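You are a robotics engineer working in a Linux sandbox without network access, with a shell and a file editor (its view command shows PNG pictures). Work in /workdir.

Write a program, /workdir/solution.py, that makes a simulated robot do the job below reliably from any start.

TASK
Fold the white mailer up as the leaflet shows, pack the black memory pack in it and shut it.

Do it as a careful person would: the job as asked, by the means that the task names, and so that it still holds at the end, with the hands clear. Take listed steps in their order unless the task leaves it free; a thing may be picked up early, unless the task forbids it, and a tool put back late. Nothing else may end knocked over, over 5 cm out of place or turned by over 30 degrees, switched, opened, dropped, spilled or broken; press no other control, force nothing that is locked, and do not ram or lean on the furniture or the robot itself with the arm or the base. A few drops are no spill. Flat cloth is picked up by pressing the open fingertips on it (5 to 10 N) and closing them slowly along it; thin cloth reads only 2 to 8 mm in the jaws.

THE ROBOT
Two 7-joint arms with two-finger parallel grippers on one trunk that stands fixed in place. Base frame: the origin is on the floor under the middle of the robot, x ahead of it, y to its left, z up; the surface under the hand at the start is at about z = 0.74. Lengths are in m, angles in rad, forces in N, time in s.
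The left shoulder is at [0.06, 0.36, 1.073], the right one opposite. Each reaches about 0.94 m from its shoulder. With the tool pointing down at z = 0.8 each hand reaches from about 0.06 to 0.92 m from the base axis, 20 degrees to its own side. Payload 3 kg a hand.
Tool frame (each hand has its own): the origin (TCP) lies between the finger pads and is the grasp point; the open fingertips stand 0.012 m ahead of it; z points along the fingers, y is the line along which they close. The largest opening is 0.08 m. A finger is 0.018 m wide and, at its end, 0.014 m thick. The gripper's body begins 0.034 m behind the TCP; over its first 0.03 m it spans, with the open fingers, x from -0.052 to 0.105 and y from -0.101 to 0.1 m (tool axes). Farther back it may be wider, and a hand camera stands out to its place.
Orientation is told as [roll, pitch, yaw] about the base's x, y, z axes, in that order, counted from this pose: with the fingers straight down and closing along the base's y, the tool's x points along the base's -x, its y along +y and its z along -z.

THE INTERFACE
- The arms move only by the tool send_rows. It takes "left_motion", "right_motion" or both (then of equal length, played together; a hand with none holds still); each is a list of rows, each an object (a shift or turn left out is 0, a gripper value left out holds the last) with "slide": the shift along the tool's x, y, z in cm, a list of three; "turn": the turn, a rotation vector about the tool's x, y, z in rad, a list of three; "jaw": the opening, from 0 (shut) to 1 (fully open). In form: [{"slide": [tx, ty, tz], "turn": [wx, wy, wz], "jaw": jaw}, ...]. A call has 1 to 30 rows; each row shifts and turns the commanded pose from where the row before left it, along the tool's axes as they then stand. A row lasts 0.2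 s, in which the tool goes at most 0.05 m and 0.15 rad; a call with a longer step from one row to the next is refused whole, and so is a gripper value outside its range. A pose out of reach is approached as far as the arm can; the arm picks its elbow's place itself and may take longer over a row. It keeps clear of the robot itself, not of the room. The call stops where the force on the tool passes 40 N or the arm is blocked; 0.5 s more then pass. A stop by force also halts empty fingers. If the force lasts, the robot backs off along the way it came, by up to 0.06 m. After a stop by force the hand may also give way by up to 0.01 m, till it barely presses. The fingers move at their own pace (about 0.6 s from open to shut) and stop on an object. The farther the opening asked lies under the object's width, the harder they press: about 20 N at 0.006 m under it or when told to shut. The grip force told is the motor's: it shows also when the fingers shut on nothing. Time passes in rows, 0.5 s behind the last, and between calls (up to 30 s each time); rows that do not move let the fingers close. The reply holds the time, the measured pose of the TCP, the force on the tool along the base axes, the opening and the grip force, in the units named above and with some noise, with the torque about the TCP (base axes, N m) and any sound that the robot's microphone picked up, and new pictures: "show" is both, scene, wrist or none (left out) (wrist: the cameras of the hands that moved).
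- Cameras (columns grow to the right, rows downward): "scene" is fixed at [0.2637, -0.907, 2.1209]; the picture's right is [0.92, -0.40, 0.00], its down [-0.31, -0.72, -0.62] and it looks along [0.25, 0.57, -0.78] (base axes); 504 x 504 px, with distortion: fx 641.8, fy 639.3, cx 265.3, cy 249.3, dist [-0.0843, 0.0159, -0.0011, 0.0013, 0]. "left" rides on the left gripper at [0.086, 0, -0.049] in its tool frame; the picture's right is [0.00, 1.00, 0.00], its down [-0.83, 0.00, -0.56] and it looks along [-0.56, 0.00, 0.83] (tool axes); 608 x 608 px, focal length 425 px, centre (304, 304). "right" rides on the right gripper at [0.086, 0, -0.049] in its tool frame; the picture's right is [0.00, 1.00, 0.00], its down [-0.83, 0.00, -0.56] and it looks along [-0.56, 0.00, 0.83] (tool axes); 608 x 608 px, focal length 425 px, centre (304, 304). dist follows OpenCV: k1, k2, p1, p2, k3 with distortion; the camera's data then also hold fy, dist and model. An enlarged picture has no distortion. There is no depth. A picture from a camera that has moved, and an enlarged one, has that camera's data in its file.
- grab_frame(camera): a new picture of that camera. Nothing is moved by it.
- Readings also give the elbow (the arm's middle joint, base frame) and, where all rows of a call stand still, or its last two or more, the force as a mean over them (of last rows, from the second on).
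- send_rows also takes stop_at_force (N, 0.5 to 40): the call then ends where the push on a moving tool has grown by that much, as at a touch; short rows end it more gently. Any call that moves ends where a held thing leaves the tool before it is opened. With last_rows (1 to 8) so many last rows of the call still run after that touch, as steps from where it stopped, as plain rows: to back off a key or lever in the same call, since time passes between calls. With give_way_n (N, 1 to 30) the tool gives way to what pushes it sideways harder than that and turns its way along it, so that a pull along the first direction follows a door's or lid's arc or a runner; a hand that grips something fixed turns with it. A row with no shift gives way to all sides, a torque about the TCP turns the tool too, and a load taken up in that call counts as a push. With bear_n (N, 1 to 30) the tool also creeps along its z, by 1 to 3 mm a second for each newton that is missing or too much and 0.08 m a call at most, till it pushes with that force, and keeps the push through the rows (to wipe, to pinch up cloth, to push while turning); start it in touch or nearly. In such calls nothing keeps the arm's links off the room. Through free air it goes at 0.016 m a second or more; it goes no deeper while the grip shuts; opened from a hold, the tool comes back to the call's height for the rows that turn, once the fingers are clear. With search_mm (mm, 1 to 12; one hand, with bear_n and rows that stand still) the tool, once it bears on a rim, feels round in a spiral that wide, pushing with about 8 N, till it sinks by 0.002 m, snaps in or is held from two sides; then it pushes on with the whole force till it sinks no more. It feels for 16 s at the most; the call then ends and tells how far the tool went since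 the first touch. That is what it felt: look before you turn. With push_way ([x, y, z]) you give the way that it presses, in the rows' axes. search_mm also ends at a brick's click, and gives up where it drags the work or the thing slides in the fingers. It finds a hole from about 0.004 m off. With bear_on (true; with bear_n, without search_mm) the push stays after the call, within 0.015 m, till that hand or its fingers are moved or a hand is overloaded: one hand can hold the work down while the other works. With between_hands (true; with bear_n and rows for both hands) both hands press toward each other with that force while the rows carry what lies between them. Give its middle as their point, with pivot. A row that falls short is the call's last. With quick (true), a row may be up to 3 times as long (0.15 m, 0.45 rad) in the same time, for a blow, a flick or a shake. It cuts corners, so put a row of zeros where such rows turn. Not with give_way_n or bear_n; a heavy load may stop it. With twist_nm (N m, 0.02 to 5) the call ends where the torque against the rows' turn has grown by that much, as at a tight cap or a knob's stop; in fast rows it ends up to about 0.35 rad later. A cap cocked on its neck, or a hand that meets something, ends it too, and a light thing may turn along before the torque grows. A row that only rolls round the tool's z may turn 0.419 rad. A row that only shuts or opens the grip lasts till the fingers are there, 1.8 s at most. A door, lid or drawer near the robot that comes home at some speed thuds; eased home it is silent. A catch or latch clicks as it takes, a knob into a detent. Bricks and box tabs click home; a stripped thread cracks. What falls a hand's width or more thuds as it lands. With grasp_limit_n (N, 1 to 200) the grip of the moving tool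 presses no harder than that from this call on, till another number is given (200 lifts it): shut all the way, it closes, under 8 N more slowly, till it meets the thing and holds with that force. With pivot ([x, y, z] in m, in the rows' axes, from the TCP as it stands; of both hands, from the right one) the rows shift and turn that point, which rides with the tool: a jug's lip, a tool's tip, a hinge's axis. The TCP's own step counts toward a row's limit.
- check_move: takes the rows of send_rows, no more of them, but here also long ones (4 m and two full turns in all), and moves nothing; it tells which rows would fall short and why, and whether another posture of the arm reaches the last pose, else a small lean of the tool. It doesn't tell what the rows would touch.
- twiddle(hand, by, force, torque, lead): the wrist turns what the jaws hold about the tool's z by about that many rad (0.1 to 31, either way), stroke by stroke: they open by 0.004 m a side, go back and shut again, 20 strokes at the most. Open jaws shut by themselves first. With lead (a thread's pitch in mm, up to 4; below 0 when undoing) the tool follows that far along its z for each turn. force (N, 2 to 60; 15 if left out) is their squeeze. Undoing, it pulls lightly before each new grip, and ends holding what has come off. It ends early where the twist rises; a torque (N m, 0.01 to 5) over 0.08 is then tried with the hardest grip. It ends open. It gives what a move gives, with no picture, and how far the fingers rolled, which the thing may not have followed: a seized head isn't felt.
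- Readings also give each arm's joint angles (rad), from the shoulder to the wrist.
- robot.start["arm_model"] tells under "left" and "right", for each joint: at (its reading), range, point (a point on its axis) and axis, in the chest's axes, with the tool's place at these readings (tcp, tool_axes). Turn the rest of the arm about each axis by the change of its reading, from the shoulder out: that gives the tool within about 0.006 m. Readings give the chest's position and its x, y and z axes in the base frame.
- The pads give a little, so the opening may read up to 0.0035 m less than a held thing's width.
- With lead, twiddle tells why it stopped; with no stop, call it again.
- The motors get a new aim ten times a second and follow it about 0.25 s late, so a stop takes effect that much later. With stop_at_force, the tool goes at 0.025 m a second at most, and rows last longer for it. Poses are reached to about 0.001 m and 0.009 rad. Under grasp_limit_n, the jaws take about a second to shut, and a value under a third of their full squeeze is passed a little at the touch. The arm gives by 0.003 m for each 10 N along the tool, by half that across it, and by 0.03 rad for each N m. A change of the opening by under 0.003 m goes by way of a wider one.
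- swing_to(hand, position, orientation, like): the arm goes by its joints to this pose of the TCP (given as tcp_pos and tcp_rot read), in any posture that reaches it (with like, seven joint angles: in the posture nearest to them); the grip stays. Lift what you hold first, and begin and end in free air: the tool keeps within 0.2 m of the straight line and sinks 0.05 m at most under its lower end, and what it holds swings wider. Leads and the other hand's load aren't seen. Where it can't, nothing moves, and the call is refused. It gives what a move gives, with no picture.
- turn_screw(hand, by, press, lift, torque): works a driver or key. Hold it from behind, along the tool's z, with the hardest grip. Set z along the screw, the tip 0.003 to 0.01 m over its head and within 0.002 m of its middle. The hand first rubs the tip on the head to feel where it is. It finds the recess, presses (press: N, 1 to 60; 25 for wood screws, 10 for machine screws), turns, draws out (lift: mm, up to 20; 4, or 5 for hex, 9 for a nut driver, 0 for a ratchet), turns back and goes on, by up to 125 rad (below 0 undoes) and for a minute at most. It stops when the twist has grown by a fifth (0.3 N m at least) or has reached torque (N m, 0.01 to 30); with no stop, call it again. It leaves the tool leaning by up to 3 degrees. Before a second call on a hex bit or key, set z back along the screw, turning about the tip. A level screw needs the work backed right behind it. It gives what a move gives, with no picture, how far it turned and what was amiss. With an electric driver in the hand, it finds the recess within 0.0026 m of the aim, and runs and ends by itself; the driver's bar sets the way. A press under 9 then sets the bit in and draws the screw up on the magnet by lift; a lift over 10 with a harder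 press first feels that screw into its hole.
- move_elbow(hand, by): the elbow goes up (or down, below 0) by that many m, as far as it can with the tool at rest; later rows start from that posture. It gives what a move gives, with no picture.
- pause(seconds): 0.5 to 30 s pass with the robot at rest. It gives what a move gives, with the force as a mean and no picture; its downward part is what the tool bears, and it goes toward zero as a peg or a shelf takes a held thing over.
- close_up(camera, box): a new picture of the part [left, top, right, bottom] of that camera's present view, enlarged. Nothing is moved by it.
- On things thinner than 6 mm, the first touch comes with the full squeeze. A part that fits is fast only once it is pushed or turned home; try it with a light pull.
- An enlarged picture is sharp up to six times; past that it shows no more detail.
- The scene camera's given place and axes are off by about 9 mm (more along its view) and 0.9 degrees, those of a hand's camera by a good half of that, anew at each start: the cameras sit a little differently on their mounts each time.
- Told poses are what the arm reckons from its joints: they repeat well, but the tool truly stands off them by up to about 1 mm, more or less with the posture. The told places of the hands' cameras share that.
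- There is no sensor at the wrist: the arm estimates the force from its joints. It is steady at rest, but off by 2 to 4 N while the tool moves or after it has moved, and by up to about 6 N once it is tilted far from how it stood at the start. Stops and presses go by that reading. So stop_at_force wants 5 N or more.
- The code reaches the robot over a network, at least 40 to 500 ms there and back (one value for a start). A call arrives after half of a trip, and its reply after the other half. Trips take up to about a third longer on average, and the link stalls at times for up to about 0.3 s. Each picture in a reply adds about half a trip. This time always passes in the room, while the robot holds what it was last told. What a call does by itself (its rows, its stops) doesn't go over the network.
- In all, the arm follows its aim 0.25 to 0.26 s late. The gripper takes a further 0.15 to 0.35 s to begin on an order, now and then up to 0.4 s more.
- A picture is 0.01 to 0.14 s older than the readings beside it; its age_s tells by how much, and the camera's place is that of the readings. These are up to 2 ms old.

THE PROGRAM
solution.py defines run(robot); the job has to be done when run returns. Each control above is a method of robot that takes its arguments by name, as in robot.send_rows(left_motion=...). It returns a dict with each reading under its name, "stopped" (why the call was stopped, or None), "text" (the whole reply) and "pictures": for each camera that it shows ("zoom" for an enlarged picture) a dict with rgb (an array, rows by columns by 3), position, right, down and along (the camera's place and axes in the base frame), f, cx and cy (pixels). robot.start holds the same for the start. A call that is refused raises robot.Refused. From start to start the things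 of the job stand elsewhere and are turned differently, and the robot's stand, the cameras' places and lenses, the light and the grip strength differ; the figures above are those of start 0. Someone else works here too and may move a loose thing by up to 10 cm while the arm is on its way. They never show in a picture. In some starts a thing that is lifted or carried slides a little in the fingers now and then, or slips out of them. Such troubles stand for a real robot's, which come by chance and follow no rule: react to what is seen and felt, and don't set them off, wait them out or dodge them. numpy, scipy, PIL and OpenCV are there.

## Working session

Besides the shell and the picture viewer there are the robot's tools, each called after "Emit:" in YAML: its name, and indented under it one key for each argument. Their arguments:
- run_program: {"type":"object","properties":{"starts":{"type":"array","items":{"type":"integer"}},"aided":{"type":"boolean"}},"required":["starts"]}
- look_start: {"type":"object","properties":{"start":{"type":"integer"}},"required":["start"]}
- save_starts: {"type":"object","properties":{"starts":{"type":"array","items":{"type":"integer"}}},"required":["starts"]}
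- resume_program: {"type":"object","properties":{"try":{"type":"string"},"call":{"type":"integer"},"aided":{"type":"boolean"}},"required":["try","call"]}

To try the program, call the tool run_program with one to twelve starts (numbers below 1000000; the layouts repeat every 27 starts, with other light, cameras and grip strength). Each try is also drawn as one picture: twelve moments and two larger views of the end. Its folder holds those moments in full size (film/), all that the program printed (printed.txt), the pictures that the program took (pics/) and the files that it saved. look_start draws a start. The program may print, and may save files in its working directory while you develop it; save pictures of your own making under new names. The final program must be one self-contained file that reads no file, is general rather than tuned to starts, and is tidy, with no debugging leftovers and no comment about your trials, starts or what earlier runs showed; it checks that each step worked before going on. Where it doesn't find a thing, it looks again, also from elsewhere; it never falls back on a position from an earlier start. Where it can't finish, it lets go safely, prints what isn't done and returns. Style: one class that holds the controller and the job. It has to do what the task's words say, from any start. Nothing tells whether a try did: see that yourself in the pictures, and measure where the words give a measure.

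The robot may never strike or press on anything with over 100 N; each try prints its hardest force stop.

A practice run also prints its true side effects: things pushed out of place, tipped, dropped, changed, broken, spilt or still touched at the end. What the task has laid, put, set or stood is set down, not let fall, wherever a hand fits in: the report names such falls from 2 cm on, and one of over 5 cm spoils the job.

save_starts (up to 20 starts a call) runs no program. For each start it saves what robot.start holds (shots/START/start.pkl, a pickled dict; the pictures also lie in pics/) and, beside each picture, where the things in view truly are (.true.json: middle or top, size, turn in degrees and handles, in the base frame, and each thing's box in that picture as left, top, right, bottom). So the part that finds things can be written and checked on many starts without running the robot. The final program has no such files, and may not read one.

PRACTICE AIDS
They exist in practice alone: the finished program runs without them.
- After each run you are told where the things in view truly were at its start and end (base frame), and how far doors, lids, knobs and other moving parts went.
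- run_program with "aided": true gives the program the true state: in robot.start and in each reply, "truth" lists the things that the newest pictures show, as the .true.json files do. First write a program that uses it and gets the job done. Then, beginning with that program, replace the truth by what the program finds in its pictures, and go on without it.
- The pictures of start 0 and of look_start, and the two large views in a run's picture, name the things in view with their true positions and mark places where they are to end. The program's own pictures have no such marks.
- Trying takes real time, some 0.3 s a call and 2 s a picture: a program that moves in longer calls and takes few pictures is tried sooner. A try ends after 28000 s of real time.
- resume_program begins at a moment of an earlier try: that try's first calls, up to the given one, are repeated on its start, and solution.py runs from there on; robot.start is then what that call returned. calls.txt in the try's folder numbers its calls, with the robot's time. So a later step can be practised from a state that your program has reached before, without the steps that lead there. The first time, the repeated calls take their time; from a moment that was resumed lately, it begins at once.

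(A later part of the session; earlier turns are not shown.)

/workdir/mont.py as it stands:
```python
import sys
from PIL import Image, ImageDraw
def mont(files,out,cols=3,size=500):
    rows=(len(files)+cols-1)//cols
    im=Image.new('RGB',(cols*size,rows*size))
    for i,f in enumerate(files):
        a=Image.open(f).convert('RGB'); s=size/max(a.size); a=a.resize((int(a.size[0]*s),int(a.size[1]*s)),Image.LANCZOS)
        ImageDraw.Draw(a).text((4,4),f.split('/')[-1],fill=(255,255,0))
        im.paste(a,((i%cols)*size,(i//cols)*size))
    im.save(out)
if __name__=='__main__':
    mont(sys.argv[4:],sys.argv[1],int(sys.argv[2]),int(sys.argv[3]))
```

Emit:
run_program:
  starts: [0,4,5,9,13,20]
  aided: true

```text
start 0: the program ran to its end; ended at 38 s after 24 calls; force stops 0; side effects: none; picture: runs/037_start0/film.png
truly, at the start (base frame, m): white mailer middle [0.645, 0.003, 0.741], turned 93.0 degrees; black memory pack middle [0.607, 0.264, 0.753], turned 13.0 degrees; white mailer inside top [0.641, 0.003, 0.743], turned 93.0 degrees; white mailer left lid wing middle [0.485, -0.107, 0.741], turned to 0.0 degrees (shut 90.0, open 0.0); microswitch middle [0.595, 0.378, 0.745], turned -97.0 degrees; microswitch middle [0.646, 0.378, 0.745], turned -93.0 degrees; white mailer left back ear middle [0.569, -0.116, 0.741], turned to 0.0 degrees (shut 90.0, open 0.0); steel stick middle [0.713, 0.436, 0.784], turned -90.0 degrees; microswitch middle [0.594, 0.446, 0.745], turned -86.0 degrees; white dust washer middle [0.713, 0.362, 0.746], turned 90.0 degrees; microswitch middle [0.646, 0.446, 0.745], turned -81.0 degrees; white mailer lid middle [0.481, -0.005, 0.741], turned to -0.0 degrees (shut 90.0, open 0.0); white mailer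 back wall middle [0.562, -0.001, 0.741], turned to -0.0 degrees (shut 90.0, open 0.0); white mailer right inner wall middle [0.636, 0.182, 0.741], turned to 0.0 degrees (shut 90.0, open 0.0); white mailer left outer wall middle [0.651, -0.117, 0.741], turned to -0.0 degrees (shut 90.0, open 0.0); white mailer left wall top middle [0.653, -0.147, 0.741], turned to 0.0 degrees (shut 90.0, open 0.0)
truly, at the end (base frame, m): white mailer middle [0.645, 0.003, 0.741], turned 93.0 degrees; black memory pack middle [0.607, 0.264, 0.753], turned 13.0 degrees; white mailer inside top [0.641, 0.003, 0.743], turned 93.0 degrees; white mailer back wall middle [0.562, -0.001, 0.741], turned to -0.0 degrees (shut 90.0, open 0.0); white mailer lid middle [0.481, -0.005, 0.741], turned to -0.0 degrees (shut 90.0, open 0.0); white mailer left back ear middle [0.569, -0.116, 0.741], turned to 0.0 degrees (shut 90.0, open 0.0); white mailer left lid wing middle [0.485, -0.107, 0.741], turned to 0.0 degrees (shut 90.0, open 0.0); white mailer right back ear middle [0.558, 0.113, 0.741], turned to 0.0 degrees (shut 90.0, open 0.0); white mailer right lid wing middle [0.475, 0.096, 0.741], turned to 0.0 degrees (shut 90.0, open 0.0); white mailer tuck flap middle [0.403, -0.009, 0.741], turned to -0.0 degrees (shut 90.0, open 0.0); white mailer left outer wall middle [0.651, -0.117, 0.741], turned to -0.0 degrees (shut 90.0, open 0.0); white mailer right outer wall middle [0.639, 0.123, 0.741], turned to -0.0 degrees (shut 90.0, open 0.0); grey cloth tray middle [0.54, -0.492, 0.753], turned -90.0 degrees; white mailer left wall top middle [0.653, -0.147, 0.741], turned to 0.0 degrees (shut 90.0, open 0.0); white mailer front wall middle [0.728, 0.007, 0.741], turned to 0.0 degrees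 (shut 90.0, open 0.0); white mailer right wall top middle [0.638, 0.153, 0.741], turned to 0.0 degrees (shut 90.0, open 0.0)
truly, parts that move: white mailer left lid wing turns from 90 (shut) to 0 (open) degrees: 0 at the start, 0 to 0 on the way, 0 at the end; white mailer left back ear turns from 90 (shut) to 0 (open) degrees: 0 at the start, 0 to 0 on the way, 0 at the end; white mailer lid turns from 90 (shut) to 0 (open) degrees: -0 at the start, -0 to -0 on the way, -0 at the end; white mailer back wall turns from 90 (shut) to 0 (open) degrees: -0 at the start, -0 to -0 on the way, -0 at the end; white mailer right inner wall turns from 90 (shut) to 0 (open) degrees: 0 at the start, 0 to 0 on the way, 0 at the end; white mailer left outer wall turns from 90 (shut) to 0 (open) degrees: -0 at the start, -0 to -0 on the way, -0 at the end; white mailer left wall top turns from 90 (shut) to 0 (open) degrees: 0 at the start, 0 to 0 on the way, 0 at the end; white mailer right back ear turns from 90 (shut) to 0 (open) degrees: 0 at the start, 0 to 0 on the way, 0 at the end

start 4: the program ran to its end; ended at 37 s after 24 calls; force stops 0; side effects: none; picture: runs/037_start4/film.png
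truly, at the start (base frame, m): white mailer middle [0.509, -0.034, 0.741], turned -86.0 degrees; black memory pack middle [0.559, 0.238, 0.753], turned 174.0 degrees; white mailer inside top [0.513, -0.034, 0.743], turned -86.0 degrees; steel stick middle [0.563, 0.436, 0.784], turned -90.0 degrees; white dust washer middle [0.563, 0.362, 0.746], turned 90.0 degrees; red ball knob middle [0.639, 0.43, 0.758], turned 90.0 degrees; white mailer right outer wall middle [0.516, -0.154, 0.741], turned to -0.0 degrees (shut 90.0, open 0.0); pink stick holder middle [0.563, 0.436, 0.747], turned -90.0 degrees; microswitch middle [0.496, 0.378, 0.745], turned -93.0 degrees; white mailer right wall top middle [0.518, -0.184, 0.741], turned to 0.0 degrees (shut 90.0, open 0.0); white mailer right back ear middle [0.598, -0.143, 0.741], turned to 0.0 degrees (shut 90.0, open 0.0); white mailer right inner wall middle [0.52, -0.213, 0.741], turned to 0.0 degrees (shut 90.0, open 0.0); white mailer right front ear middle [0.435, -0.154, 0.741], turned to -0.0 degrees (shut 90.0, open 0.0); microswitch middle [0.496, 0.446, 0.745], turned -81.0 degrees; white mailer back wall middle [0.592, -0.029, 0.741], turned to -0.0 degrees (shut 90.0, open 0.0); white mailer front wall middle [0.426, -0.039, 0.741], turned to 0.0 degrees (shut 90.0, open 0.0)
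truly, at the end (base frame, m): white mailer middle [0.509, -0.034, 0.741], turned -86.0 degrees; black memory pack middle [0.559, 0.238, 0.753], turned 174.0 degrees; white mailer inside top [0.513, -0.034, 0.743], turned -86.0 degrees; white mailer back wall middle [0.592, -0.029, 0.741], turned to -0.0 degrees (shut 90.0, open 0.0); grey cloth tray middle [0.39, -0.492, 0.753], turned -90.0 degrees; white mailer lid middle [0.673, -0.024, 0.741], turned to -0.0 degrees (shut 90.0, open 0.0); white mailer right back ear middle [0.598, -0.143, 0.741], turned to 0.0 degrees (shut 90.0, open 0.0); white mailer left back ear middle [0.583, 0.085, 0.741], turned to 0.0 degrees (shut 90.0, open 0.0); white mailer right outer wall middle [0.516, -0.154, 0.741], turned to -0.0 degrees (shut 90.0, open 0.0); white mailer left outer wall middle [0.501, 0.086, 0.741], turned to -0.0 degrees (shut 90.0, open 0.0); white mailer front wall middle [0.426, -0.039, 0.741], turned to 0.0 degrees (shut 90.0, open 0.0); white mailer right lid wing middle [0.681, -0.125, 0.741], turned to 0.0 degrees (shut 90.0, open 0.0); white mailer left lid wing middle [0.668, 0.077, 0.741], turned to 0.0 degrees (shut 90.0, open 0.0); white mailer right wall top middle [0.518, -0.184, 0.741], turned to 0.0 degrees (shut 90.0, open 0.0); white mailer left wall top middle [0.499, 0.115, 0.741], turned to 0.0 degrees (shut 90.0, open 0.0); white mailer right front ear middle [0.435, -0.154, 0.741], turned to -0.0 degrees (shut 90.0, open 0.0)
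truly, parts that move: white mailer right outer wall turns from 90 (shut) to 0 (open) degrees: -0 at the start, -0 to -0 on the way, -0 at the end; white mailer right wall top turns from 90 (shut) to 0 (open) degrees: 0 at the start, 0 to 0 on the way, 0 at the end; white mailer right back ear turns from 90 (shut) to 0 (open) degrees: 0 at the start, 0 to 0 on the way, 0 at the end; white mailer right inner wall turns from 90 (shut) to 0 (open) degrees: 0 at the start, 0 to 0 on the way, 0 at the end; white mailer right front ear turns from 90 (shut) to 0 (open) degrees: -0 at the start, -0 to -0 on the way, -0 at the end; white mailer back wall turns from 90 (shut) to 0 (open) degrees: -0 at the start, -0 to -0 on the way, -0 at the end; white mailer front wall turns from 90 (shut) to 0 (open) degrees: 0 at the start, 0 to 0 on the way, 0 at the end; white mailer left inner wall turns from 90 (shut) to 0 (open) degrees: 0 at the start, 0 to 0 on the way, 0 at the end

start 5: the program ran to its end; ended at 45 s after 24 calls; force stops 0; side effects: none; picture: runs/037_start5/film.png
truly, at the start (base frame, m): white mailer middle [0.472, -0.108, 0.741], turned -170.0 degrees; black memory pack middle [0.465, 0.084, 0.753], turned -112.0 degrees; white mailer inside top [0.473, -0.112, 0.743], turned -170.0 degrees; white mailer tuck flap middle [0.515, -0.346, 0.741], turned to -0.0 degrees (shut 90.0, open 0.0); white mailer lid middle [0.501, -0.27, 0.741], turned to -0.0 degrees (shut 90.0, open 0.0); white mailer left lid wing middle [0.601, -0.253, 0.741], turned to 0.0 degrees (shut 90.0, open 0.0); white mailer right lid wing middle [0.402, -0.289, 0.741], turned to 0.0 degrees (shut 90.0, open 0.0); white mailer back wall middle [0.487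, -0.19, 0.741], turned to -0.0 degrees (shut 90.0, open 0.0); white dust washer middle [0.563, 0.212, 0.746], turned 90.0 degrees; microswitch middle [0.496, 0.228, 0.745], turned -93.0 degrees; steel stick middle [0.563, 0.286, 0.784], turned -90.0 degrees; white mailer left front ear middle [0.57, -0.007, 0.741], turned to -0.0 degrees (shut 90.0, open 0.0); microswitch middle [0.445, 0.227, 0.745], turned -97.0 degrees; white mailer left back ear middle [0.599, -0.168, 0.741], turned to 0.0 degrees (shut 90.0, open 0.0); white mailer right back ear middle [0.374, -0.208, 0.741], turned to 0.0 degrees (shut 90.0, open 0.0); white mailer front wall middle [0.457, -0.026, 0.741], turned to 0.0 degrees (shut 90.0, open 0.0)
truly, at the end (base frame, m): white mailer middle [0.472, -0.108, 0.741], turned -170.0 degrees; black memory pack middle [0.465, 0.084, 0.753], turned -112.0 degrees; white mailer inside top [0.473, -0.112, 0.743], turned -170.0 degrees; white mailer back wall middle [0.487, -0.19, 0.741], turned to -0.0 degrees (shut 90.0, open 0.0); white mailer lid middle [0.501, -0.27, 0.741], turned to -0.0 degrees (shut 90.0, open 0.0); white mailer right back ear middle [0.374, -0.208, 0.741], turned to 0.0 degrees (shut 90.0, open 0.0); white mailer right lid wing middle [0.402, -0.289, 0.741], turned to 0.0 degrees (shut 90.0, open 0.0); white mailer right outer wall middle [0.354, -0.129, 0.741], turned to -0.0 degrees (shut 90.0, open 0.0); white mailer left back ear middle [0.599, -0.168, 0.741], turned to 0.0 degrees (shut 90.0, open 0.0); white mailer left lid wing middle [0.601, -0.253, 0.741], turned to 0.0 degrees (shut 90.0, open 0.0); white mailer right wall top middle [0.324, -0.134, 0.741], turned to -0.0 degrees (shut 90.0, open 0.0); white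 mailer tuck flap middle [0.515, -0.346, 0.741], turned to -0.0 degrees (shut 90.0, open 0.0); white mailer left outer wall middle [0.59, -0.086, 0.741], turned to -0.0 degrees (shut 90.0, open 0.0); white mailer front wall middle [0.457, -0.026, 0.741], turned to 0.0 degrees (shut 90.0, open 0.0); white mailer right inner wall middle [0.296, -0.139, 0.741], turned to -0.0 degrees (shut 90.0, open 0.0); grey cloth tray middle [0.39, -0.642, 0.753], turned -90.0 degrees
truly, parts that move: white mailer tuck flap turns from 90 (shut) to 0 (open) degrees: -0 at the start, -0 to -0 on the way, -0 at the end; white mailer lid turns from 90 (shut) to 0 (open) degrees: -0 at the start, -0 to -0 on the way, -0 at the end; white mailer left lid wing turns from 90 (shut) to 0 (open) degrees: 0 at the start, 0 to 0 on the way, 0 at the end; white mailer right lid wing turns from 90 (shut) to 0 (open) degrees: 0 at the start, 0 to 0 on the way, 0 at the end; white mailer back wall turns from 90 (shut) to 0 (open) degrees: -0 at the start, -0 to -0 on the way, -0 at the end; white mailer left front ear turns from 90 (shut) to 0 (open) degrees: -0 at the start, -0 to -0 on the way, -0 at the end; white mailer left back ear turns from 90 (shut) to 0 (open) degrees: 0 at the start, 0 to 0 on the way, 0 at the end; white mailer right back ear turns from 90 (shut) to 0 (open) degrees: 0 at the start, 0 to 0 on the way, 0 at the end

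start 9: the program ran to its end; ended at 44 s after 24 calls; force stops 0; side effects: none; picture: runs/037_start9/film.png
truly, at the start (base frame, m): white mailer middle [0.583, -0.166, 0.741], turned -47.0 degrees; black memory pack middle [0.581, 0.131, 0.753], turned -34.0 degrees; white mailer inside top [0.586, -0.164, 0.743], turned -47.0 degrees; white mailer right front ear middle [0.601, -0.306, 0.741], turned to -0.0 degrees (shut 90.0, open 0.0); white mailer front wall middle [0.522, -0.223, 0.741], turned to 0.0 degrees (shut 90.0, open 0.0); white mailer right outer wall middle [0.665, -0.254, 0.741], turned to -0.0 degrees (shut 90.0, open 0.0); grey cloth tray middle [0.44, -0.492, 0.753], turned -90.0 degrees; white mailer right wall top middle [0.685, -0.276, 0.741], turned to 0.0 degrees (shut 90.0, open 0.0); white mailer left front ear middle [0.445, -0.138, 0.741], turned to -0.0 degrees (shut 90.0, open 0.0); white mailer right inner wall middle [0.705, -0.298, 0.741], turned to 0.0 degrees (shut 90.0, open 0.0); yellow polishing cloth middle [0.692, -0.496, 0.761], its own corners [[0.599, -0.455, 0.747], [0.617, -0.527, 0.753], [0.757, -0.494, 0.741], [0.681, -0.384, 0.741]], 23% lying open; white mailer left outer wall middle [0.501, -0.079, 0.741], turned to -0.0 degrees (shut 90.0, open 0.0); white mailer right back ear middle [0.721, -0.195, 0.741], turned to 0.0 degrees (shut 90.0, open 0.0); white mailer back wall middle [0.644, -0.11, 0.741], turned to -0.0 degrees (shut 90.0, open 0.0); white mailer left inner wall middle [0.461, -0.035, 0.741], turned to 0.0 degrees (shut 90.0, open 0.0); white mailer left wall top middle [0.481, -0.057, 0.741], turned to 0.0 degrees (shut 90.0, open 0.0)
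truly, at the end (base frame, m): white mailer middle [0.583, -0.166, 0.741], turned -47.0 degrees; black memory pack middle [0.581, 0.131, 0.753], turned -34.0 degrees; white mailer inside top [0.586, -0.164, 0.743], turned -47.0 degrees; white mailer back wall middle [0.644, -0.11, 0.741], turned to -0.0 degrees (shut 90.0, open 0.0); white mailer left outer wall middle [0.501, -0.079, 0.741], turned to -0.0 degrees (shut 90.0, open 0.0); white mailer left back ear middle [0.565, -0.027, 0.741], turned to 0.0 degrees (shut 90.0, open 0.0); grey cloth tray middle [0.44, -0.492, 0.753], turned -90.0 degrees; white mailer front wall middle [0.522, -0.223, 0.741], turned to 0.0 degrees (shut 90.0, open 0.0); white mailer left wall top middle [0.481, -0.057, 0.741], turned to 0.0 degrees (shut 90.0, open 0.0); white mailer lid middle [0.703, -0.054, 0.741], turned to -0.0 degrees (shut 90.0, open 0.0); white mailer left front ear middle [0.445, -0.138, 0.741], turned to -0.0 degrees (shut 90.0, open 0.0); white mailer left inner wall middle [0.461, -0.035, 0.741], turned to 0.0 degrees (shut 90.0, open 0.0); white mailer left lid wing middle [0.635, 0.02, 0.741], turned to 0.0 degrees (shut 90.0, open 0.0); white mailer right back ear middle [0.721, -0.195, 0.741], turned to 0.0 degrees (shut 90.0, open 0.0); white mailer right outer wall middle [0.665, -0.254, 0.741], turned to -0.0 degrees (shut 90.0, open 0.0); white mailer right front ear middle [0.601, -0.306, 0.741], turned to -0.0 degrees (shut 90.0, open 0.0)
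truly, parts that move: white mailer right front ear turns from 90 (shut) to 0 (open) degrees: -0 at the start, -0 to -0 on the way, -0 at the end; white mailer front wall turns from 90 (shut) to 0 (open) degrees: 0 at the start, 0 to 0 on the way, 0 at the end; white mailer right outer wall turns from 90 (shut) to 0 (open) degrees: -0 at the start, -0 to -0 on the way, -0 at the end; white mailer right wall top turns from 90 (shut) to 0 (open) degrees: 0 at the start, 0 to 0 on the way, 0 at the end; white mailer left front ear turns from 90 (shut) to 0 (open) degrees: -0 at the start, -0 to -0 on the way, -0 at the end; white mailer right inner wall turns from 90 (shut) to 0 (open) degrees: 0 at the start, 0 to 0 on the way, 0 at the end; white mailer left outer wall turns from 90 (shut) to 0 (open) degrees: -0 at the start, -0 to -0 on the way, -0 at the end; white mailer right back ear turns from 90 (shut) to 0 (open) degrees: 0 at the start, 0 to 0 on the way, 0 at the end

start 13: the program ran to its end; ended at 37 s after 24 calls; force stops 0; side effects: none; picture: runs/037_start13/film.png
truly, at the start (base frame, m): white mailer middle [0.637, -0.237, 0.741], turned -163.0 degrees; black memory pack middle [0.579, 0.109, 0.753], turned -19.0 degrees; white mailer inside top [0.639, -0.241, 0.743], turned -163.0 degrees; white mailer right lid wing middle [0.59, -0.425, 0.741], turned to 0.0 degrees (shut 90.0, open 0.0); white mailer right back ear middle [0.552, -0.349, 0.741], turned to 0.0 degrees (shut 90.0, open 0.0); white mailer right inner wall middle [0.466, -0.29, 0.741], turned to -0.0 degrees (shut 90.0, open 0.0); white mailer right wall top middle [0.494, -0.282, 0.741], turned to -0.0 degrees (shut 90.0, open 0.0); white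 mailer right outer wall middle [0.523, -0.273, 0.741], turned to -0.0 degrees (shut 90.0, open 0.0); white mailer lid middle [0.686, -0.394, 0.741], turned to -0.0 degrees (shut 90.0, open 0.0); white mailer back wall middle [0.662, -0.317, 0.741], turned to -0.0 degrees (shut 90.0, open 0.0); grey cloth tray middle [0.54, -0.642, 0.753], turned -90.0 degrees; white mailer tuck flap middle [0.709, -0.468, 0.741], turned to 0.0 degrees (shut 90.0, open 0.0); white mailer right front ear middle [0.504, -0.193, 0.741], turned to -0.0 degrees (shut 90.0, open 0.0); white mailer left lid wing middle [0.783, -0.365, 0.741], turned to 0.0 degrees (shut 90.0, open 0.0); white mailer front wall middle [0.613, -0.158, 0.741], turned to 0.0 degrees (shut 90.0, open 0.0); white mailer left back ear middle [0.771, -0.281, 0.741], turned to 0.0 degrees (shut 90.0, open 0.0)
truly, at the end (base frame, m): white mailer middle [0.637, -0.237, 0.741], turned -163.0 degrees; black memory pack middle [0.579, 0.109, 0.753], turned -19.0 degrees; white mailer inside top [0.639, -0.241, 0.743], turned -163.0 degrees; white mailer front wall middle [0.613, -0.158, 0.741], turned to 0.0 degrees (shut 90.0, open 0.0); white mailer right front ear middle [0.504, -0.193, 0.741], turned to -0.0 degrees (shut 90.0, open 0.0); white mailer right outer wall middle [0.523, -0.273, 0.741], turned to -0.0 degrees (shut 90.0, open 0.0); white mailer right wall top middle [0.494, -0.282, 0.741], turned to -0.0 degrees (shut 90.0, open 0.0); white mailer back wall middle [0.662, -0.317, 0.741], turned to -0.0 degrees (shut 90.0, open 0.0); white mailer right inner wall middle [0.466, -0.29, 0.741], turned to -0.0 degrees (shut 90.0, open 0.0); white mailer right back ear middle [0.552, -0.349, 0.741], turned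 to 0.0 degrees (shut 90.0, open 0.0); white mailer left front ear middle [0.723, -0.125, 0.741], turned to -0.0 degrees (shut 90.0, open 0.0); white mailer left outer wall middle [0.752, -0.201, 0.741], turned to -0.0 degrees (shut 90.0, open 0.0); white mailer left wall top middle [0.78, -0.193, 0.741], turned to 0.0 degrees (shut 90.0, open 0.0); white mailer left back ear middle [0.771, -0.281, 0.741], turned to 0.0 degrees (shut 90.0, open 0.0); white mailer right lid wing middle [0.59, -0.425, 0.741], turned to 0.0 degrees (shut 90.0, open 0.0); white mailer lid middle [0.686, -0.394, 0.741], turned to -0.0 degrees (shut 90.0, open 0.0)
truly, parts that move: white mailer right lid wing turns from 90 (shut) to 0 (open) degrees: 0 at the start, 0 to 0 on the way, 0 at the end; white mailer right back ear turns from 90 (shut) to 0 (open) degrees: 0 at the start, 0 to 0 on the way, 0 at the end; white mailer right inner wall turns from 90 (shut) to 0 (open) degrees: -0 at the start, -0 to -0 on the way, -0 at the end; white mailer right wall top turns from 90 (shut) to 0 (open) degrees: -0 at the start, -0 to -0 on the way, -0 at the end; white mailer right outer wall turns from 90 (shut) to 0 (open) degrees: -0 at the start, -0 to -0 on the way, -0 at the end; white mailer lid turns from 90 (shut) to 0 (open) degrees: -0 at the start, -0 to -0 on the way, -0 at the end; white mailer back wall turns from 90 (shut) to 0 (open) degrees: -0 at the start, -0 to -0 on the way, -0 at the end; white mailer tuck flap turns from 90 (shut) to 0 (open) degrees: 0 at the start, 0 to 0 on the way, 0 at the end

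start 20: the program ran to its end; ended at 37 s after 24 calls; force stops 0; side effects: none; picture: runs/037_start20/film.png
truly, at the start (base frame, m): white mailer middle [0.588, -0.134, 0.741], turned -28.0 degrees; black memory pack middle [0.444, 0.168, 0.753], turned -55.0 degrees; white mailer inside top [0.59, -0.13, 0.743], turned -28.0 degrees; white mailer right front ear middle [0.652, -0.259, 0.741], turned to -0.0 degrees (shut 90.0, open 0.0); white mailer front wall middle [0.55, -0.207, 0.741], turned to 0.0 degrees (shut 90.0, open 0.0); white mailer left lid wing middle [0.575, 0.06, 0.741], turned to 0.0 degrees (shut 90.0, open 0.0); white dust washer middle [0.563, 0.262, 0.746], turned 90.0 degrees; steel stick middle [0.563, 0.336, 0.784], turned -90.0 degrees; white mailer tuck flap middle [0.701, 0.081, 0.741], turned to -0.0 degrees (shut 90.0, open 0.0); white mailer right outer wall middle [0.694, -0.19, 0.741], turned to -0.0 degrees (shut 90.0, open 0.0); microswitch middle [0.496, 0.278, 0.745], turned -93.0 degrees; white mailer right wall top middle [0.721, -0.203, 0.741], turned to 0.0 degrees (shut 90.0, open 0.0); red ball knob middle [0.639, 0.33, 0.758], turned 90.0 degrees; white mailer lid middle [0.664, 0.012, 0.741], turned to -0.0 degrees (shut 90.0, open 0.0); white mailer left front ear middle [0.449, -0.153, 0.741], turned to -0.0 degrees (shut 90.0, open 0.0); white mailer right inner wall middle [0.747, -0.217, 0.741], turned to 0.0 degrees (shut 90.0, open 0.0)
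truly, at the end (base frame, m): white mailer middle [0.588, -0.134, 0.741], turned -28.0 degrees; black memory pack middle [0.444, 0.168, 0.753], turned -55.0 degrees; white mailer inside top [0.59, -0.13, 0.743], turned -28.0 degrees; white mailer back wall middle [0.627, -0.06, 0.741], turned to -0.0 degrees (shut 90.0, open 0.0); white mailer left back ear middle [0.525, -0.008, 0.741], turned to 0.0 degrees (shut 90.0, open 0.0); white mailer left outer wall middle [0.482, -0.078, 0.741], turned to -0.0 degrees (shut 90.0, open 0.0); white mailer lid middle [0.664, 0.012, 0.741], turned to -0.0 degrees (shut 90.0, open 0.0); white mailer left wall top middle [0.455, -0.064, 0.741], turned to 0.0 degrees (shut 90.0, open 0.0); white mailer left lid wing middle [0.575, 0.06, 0.741], turned to 0.0 degrees (shut 90.0, open 0.0); white mailer front wall middle [0.55, -0.207, 0.741], turned to 0.0 degrees (shut 90.0, open 0.0); grey cloth tray middle [0.39, -0.592, 0.753], turned -90.0 degrees; white mailer right back ear middle [0.728, -0.115, 0.741], turned to 0.0 degrees (shut 90.0, open 0.0); white mailer left inner wall middle [0.429, -0.051, 0.741], turned to 0.0 degrees (shut 90.0, open 0.0); white mailer left front ear middle [0.449, -0.153, 0.741], turned to -0.0 degrees (shut 90.0, open 0.0); white mailer right outer wall middle [0.694, -0.19, 0.741], turned to -0.0 degrees (shut 90.0, open 0.0); white mailer right lid wing middle [0.755, -0.034, 0.741], turned to 0.0 degrees (shut 90.0, open 0.0)
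truly, parts that move: white mailer right front ear turns from 90 (shut) to 0 (open) degrees: -0 at the start, -0 to -0 on the way, -0 at the end; white mailer front wall turns from 90 (shut) to 0 (open) degrees: 0 at the start, 0 to 0 on the way, 0 at the end; white mailer left lid wing turns from 90 (shut) to 0 (open) degrees: 0 at the start, 0 to 0 on the way, 0 at the end; white mailer tuck flap turns from 90 (shut) to 0 (open) degrees: -0 at the start, -0 to -0 on the way, -0 at the end; white mailer right outer wall turns from 90 (shut) to 0 (open) degrees: -0 at the start, -0 to -0 on the way, -0 at the end; white mailer right wall top turns from 90 (shut) to 0 (open) degrees: 0 at the start, 0 to 0 on the way, 0 at the end; white mailer lid turns from 90 (shut) to 0 (open) degrees: -0 at the start, -0 to -0 on the way, -0 at the end; white mailer left front ear turns from 90 (shut) to 0 (open) degrees: -0 at the start, -0 to -0 on the way, -0 at the end
```

```bash
cd /workdir; ls runs | tail -6; ls -la --time-style=full-iso runs/04*/log.txt runs/03[789]*/log.txt; cat runs/04*/log.txt runs/03[789]*/log.txt; nproc
```

```text
037_start0
037_start13
037_start20
037_start4
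037_start5
037_start9
-rw-r--r-- 1 agent agent 0 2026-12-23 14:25:10.140201132 +0000 runs/037_start0/log.txt
-rw-r--r-- 1 agent agent 0 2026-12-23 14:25:10.140201132 +0000 runs/037_start13/log.txt
-rw-r--r-- 1 agent agent 0 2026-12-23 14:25:10.148201132 +0000 runs/037_start20/log.txt
-rw-r--r-- 1 agent agent 0 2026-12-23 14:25:49.048199385 +0000 runs/037_start4/log.txt
-rw-r--r-- 1 agent agent 0 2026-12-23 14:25:11.512201070 +0000 runs/037_start5/log.txt
-rw-r--r-- 1 agent agent 0 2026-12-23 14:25:47.784199441 +0000 runs/037_start9/log.txt
2ls: cannot access 'runs/04*/log.txt': No such file or directory
cat: 'runs/04*/log.txt': No such file or directory
```

```bash
cd /workdir; ls runs/037_start0/pics | tr '\n' ' '; python3 mont.py v/a.png 4 400 $(ls runs/037_start0/pics/*_{right,left}.png | grep -v 000_ | sort) $(ls runs/037_start5/pics/*_{right,left}.png | grep -v 000_| sort | head -4); cat runs/037_start0/pics/003_right.json
```

```text
000_left.json 000_left.png 000_right.json 000_right.png 000_scene.json 000_scene.png 003_right.json 003_right.png 004_left.json 004_left.png 008_right.json 008_right.png 012_right.json 012_right.png 016_right.json 016_right.png 022_left.json 022_left.png 026_left.json 026_left.png 030_left.json 030_left.png {"position": [0.4884, -0.1999, 1.1543], "right": [-0.0009, 1.0, -0.0011], "down": [0.9647, 0.0012, 0.2634], "along": [0.2634, -0.0008, -0.9647], "f": 425.0, "cx": 304.0, "cy": 304.0, "age_s": 0.03}
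```

View /workdir/v/a.png

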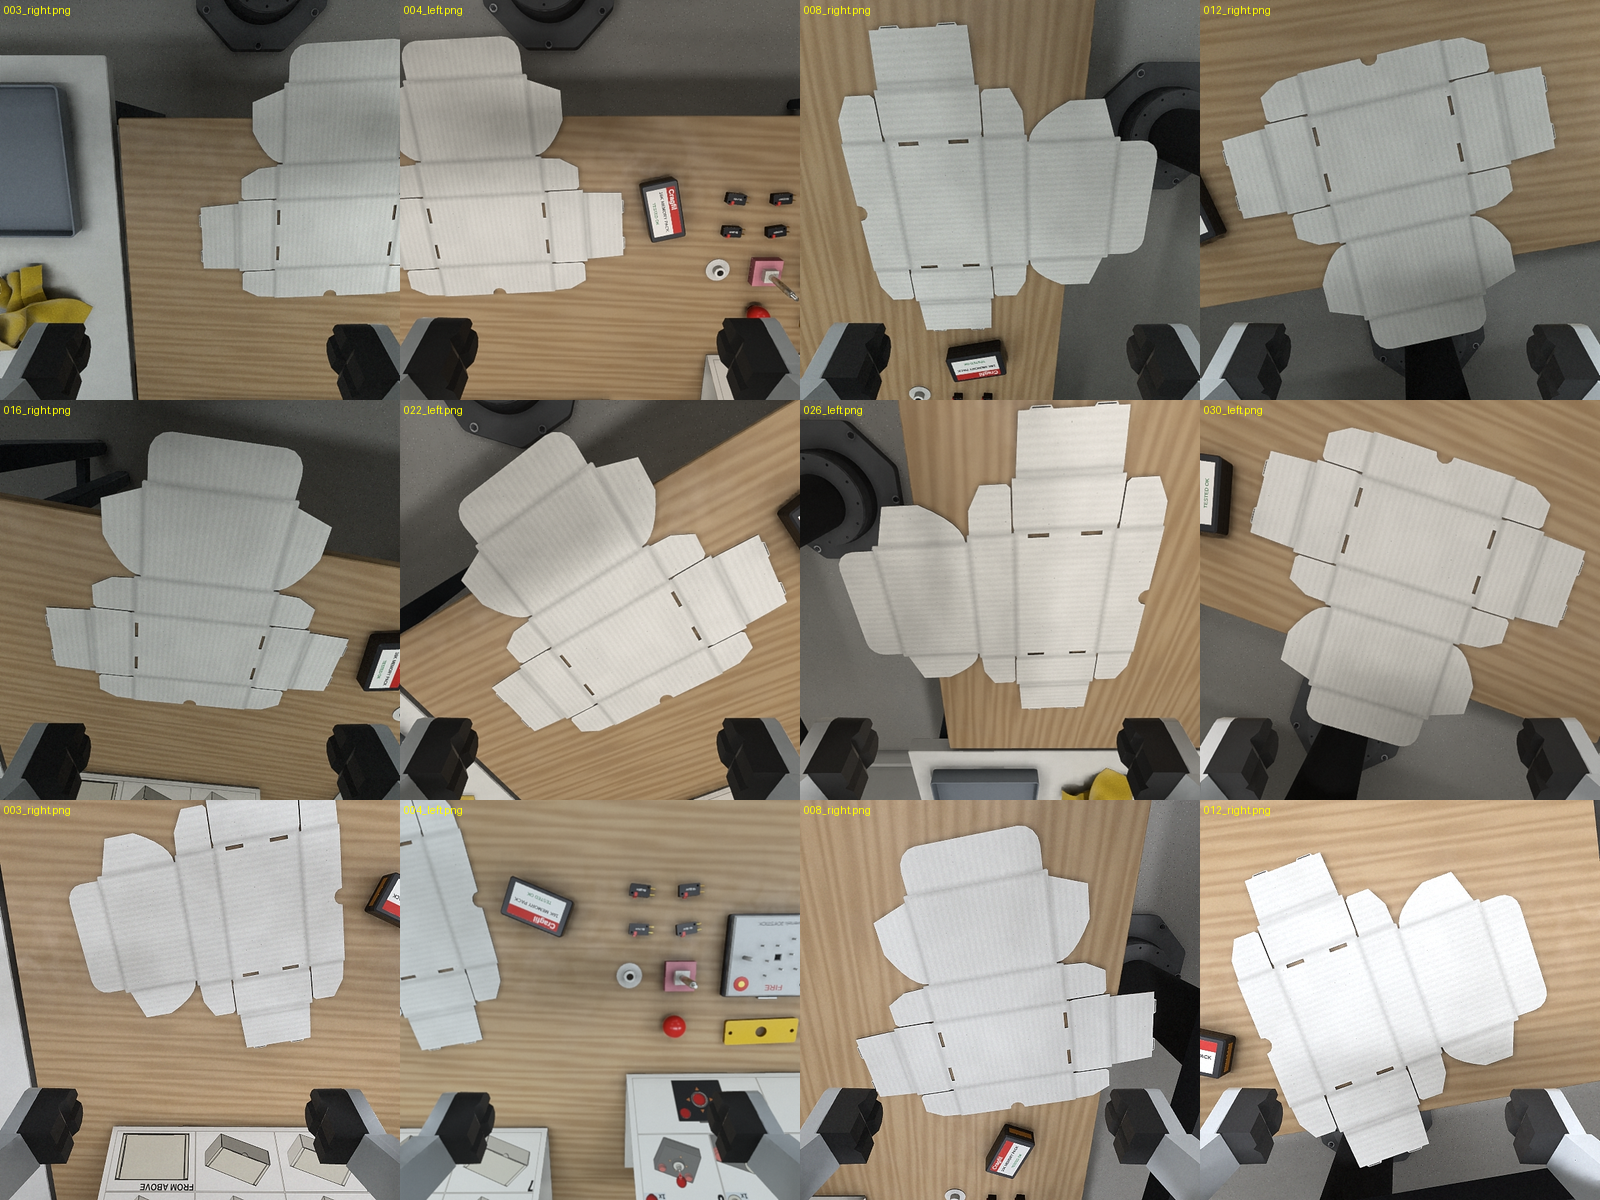

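```bash
cd /workdir; sed -n 1,29p msim.py; python3 - <<'E'
import cv2,numpy as np
ims=[]
for f,b in(('runs/037_start0/pics/012_right.png',(430,90)),('runs/037_start0/pics/026_left.png',(480,10)),('runs/037_start5/pics/004_left.png',(130,100)),('runs/037_start5/pics/012_right.png',(10,330))):
    im=cv2.imread(f)[b[1]:b[1]+130,b[0]:b[0]+130][:128,:128]; c=np.log((im[...,2]+8.)/(im[...,0]+8.)); c=np.clip((c+0.2)*255,0,255).astype('u1')
    ims.append(np.vstack([cv2.resize(x,(384,384),interpolation=cv2.INTER_NEAREST) for x in(im,np.dstack([c]*3))]))
cv2.imwrite('v/a.png',np.hstack(ims))
E
```

```text
"""Own approximate model of the mailer and two floating hands (dev only)."""
import numpy as np, mujoco, cv2, pickle
from scipy.spatial.transform import Rotation as Rot
R0=np.diag([-1.,1.,-1.])
def mir(p,su=1,sv=1): return [(su*a,sv*b) for a,b in p]
def rect(a,b,c,d): return [(a,c),(b,c),(b,d),(a,d)]
EAR=[(90,59.5),(139,59.5),(142.7,63.5),(142.7,92),(117.5,106),(90,107.7)]
WING=[(82,112.5),(89,113.2),(96.2,117),(104.5,124.2),(111.8,133.2),(116.8,141),(126,158.2),(126,197.5),(82.8,213)]
TUCK=[(-77.2,219.2),(77.2,219.2)]+[(56.2+21*np.cos(a),245+21*np.sin(a)) for a in np.linspace(0,np.pi/2,5)]+[(-56.2-21*np.cos(a),245+21*np.sin(a)) for a in np.linspace(np.pi/2,0,5)]
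P={'base':(None,(0,0),None,0,[rect(-85,85,-56.5,56.5)]+[mir(r,s) for s in(1,-1) for r in(rect(89.2,93.2,-56.5,56.5),rect(85,89.2,-18,18),rect(85,89.2,41.5,56.5),rect(85,89.2,-56.5,-41.5))]),
 'front wall':('base',(0,-56.5),(0,-1),181,[rect(-90.5,90.5,-109.5,-56.5)]),
 'back wall':('base',(0,56.5),(0,1),181,[rect(-90.5,90.5,56.5,109.6)]),
 'lid':('back wall',(0,109.6),(0,1),165,[rect(-82.5,82.5,109.6,219.2)]),
 'tuck flap':('lid',(0,219.2),(0,1),154,[TUCK])}
for n,s in(('right',1),('left',-1)):
    P[n+' front ear']=('front wall',(90*s,-83),(s,0),48,[mir(EAR,s,-1)])
    P[n+' back ear']=('back wall',(90*s,83),(s,0),48,[mir(EAR,s)])
    P[n+' outer wall']=('base',(93.2*s,0),(s,0),113,[mir(rect(93.2,146.3,-58.2,58.2),s)])
    P[n+' wall top']=(n+' outer wall',(146.3*s,0),(s,0),108,[mir(rect(146.3,153.2,-54,54),s)])
    P[n+' inner wall']=(n+' wall top',(153.2*s,0),(s,0),108,[mir(q,s) for q in([(153.2,-54),(204.5,-51),(204.5,51),(153.2,54)],rect(204.5,207.6,19,40),rect(204.5,207.6,-40,-19))])
    P[n+' lid wing']=('lid',(82*s,160),(s,0),100,[mir(WING,s)])
HAND={'body':[(x*a,y*b,z) for x,y,z in((17,97,-34),(24,102,-45),(31.6,102,-85),(31.6,60,-104)) for a in(1,-1) for b in(1,-1)],
 'side':[(x,y,z) for x in(-52,-30) for y in(-16,16) for z in(-44,-86)],
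 'cam':[(x,y,z) for x in(72,109) for y in(-21,21) for z in(-47,-85)],
 'mount':[(x,y,z) for x in(30,90) for y in(-10,10) for z in(-85,-100)],
 'wrist':[(46*np.cos(a),46*np.sin(a),z) for a in np.arange(12)*np.pi/6 for z in(-104,-270)]}
FING=[(x*a,y,z) for x,w,z in((8.7,11.5,12.1),(8.9,17,-6),(10.5,26,-36)) for a in(1,-1) for y in(0,w)]
from scipy.spatial import ConvexHull
HULL={k:np.unique(ConvexHull(np.array(v,float)).equations.round(5),axis=0) for k,v in HAND.items()}
```

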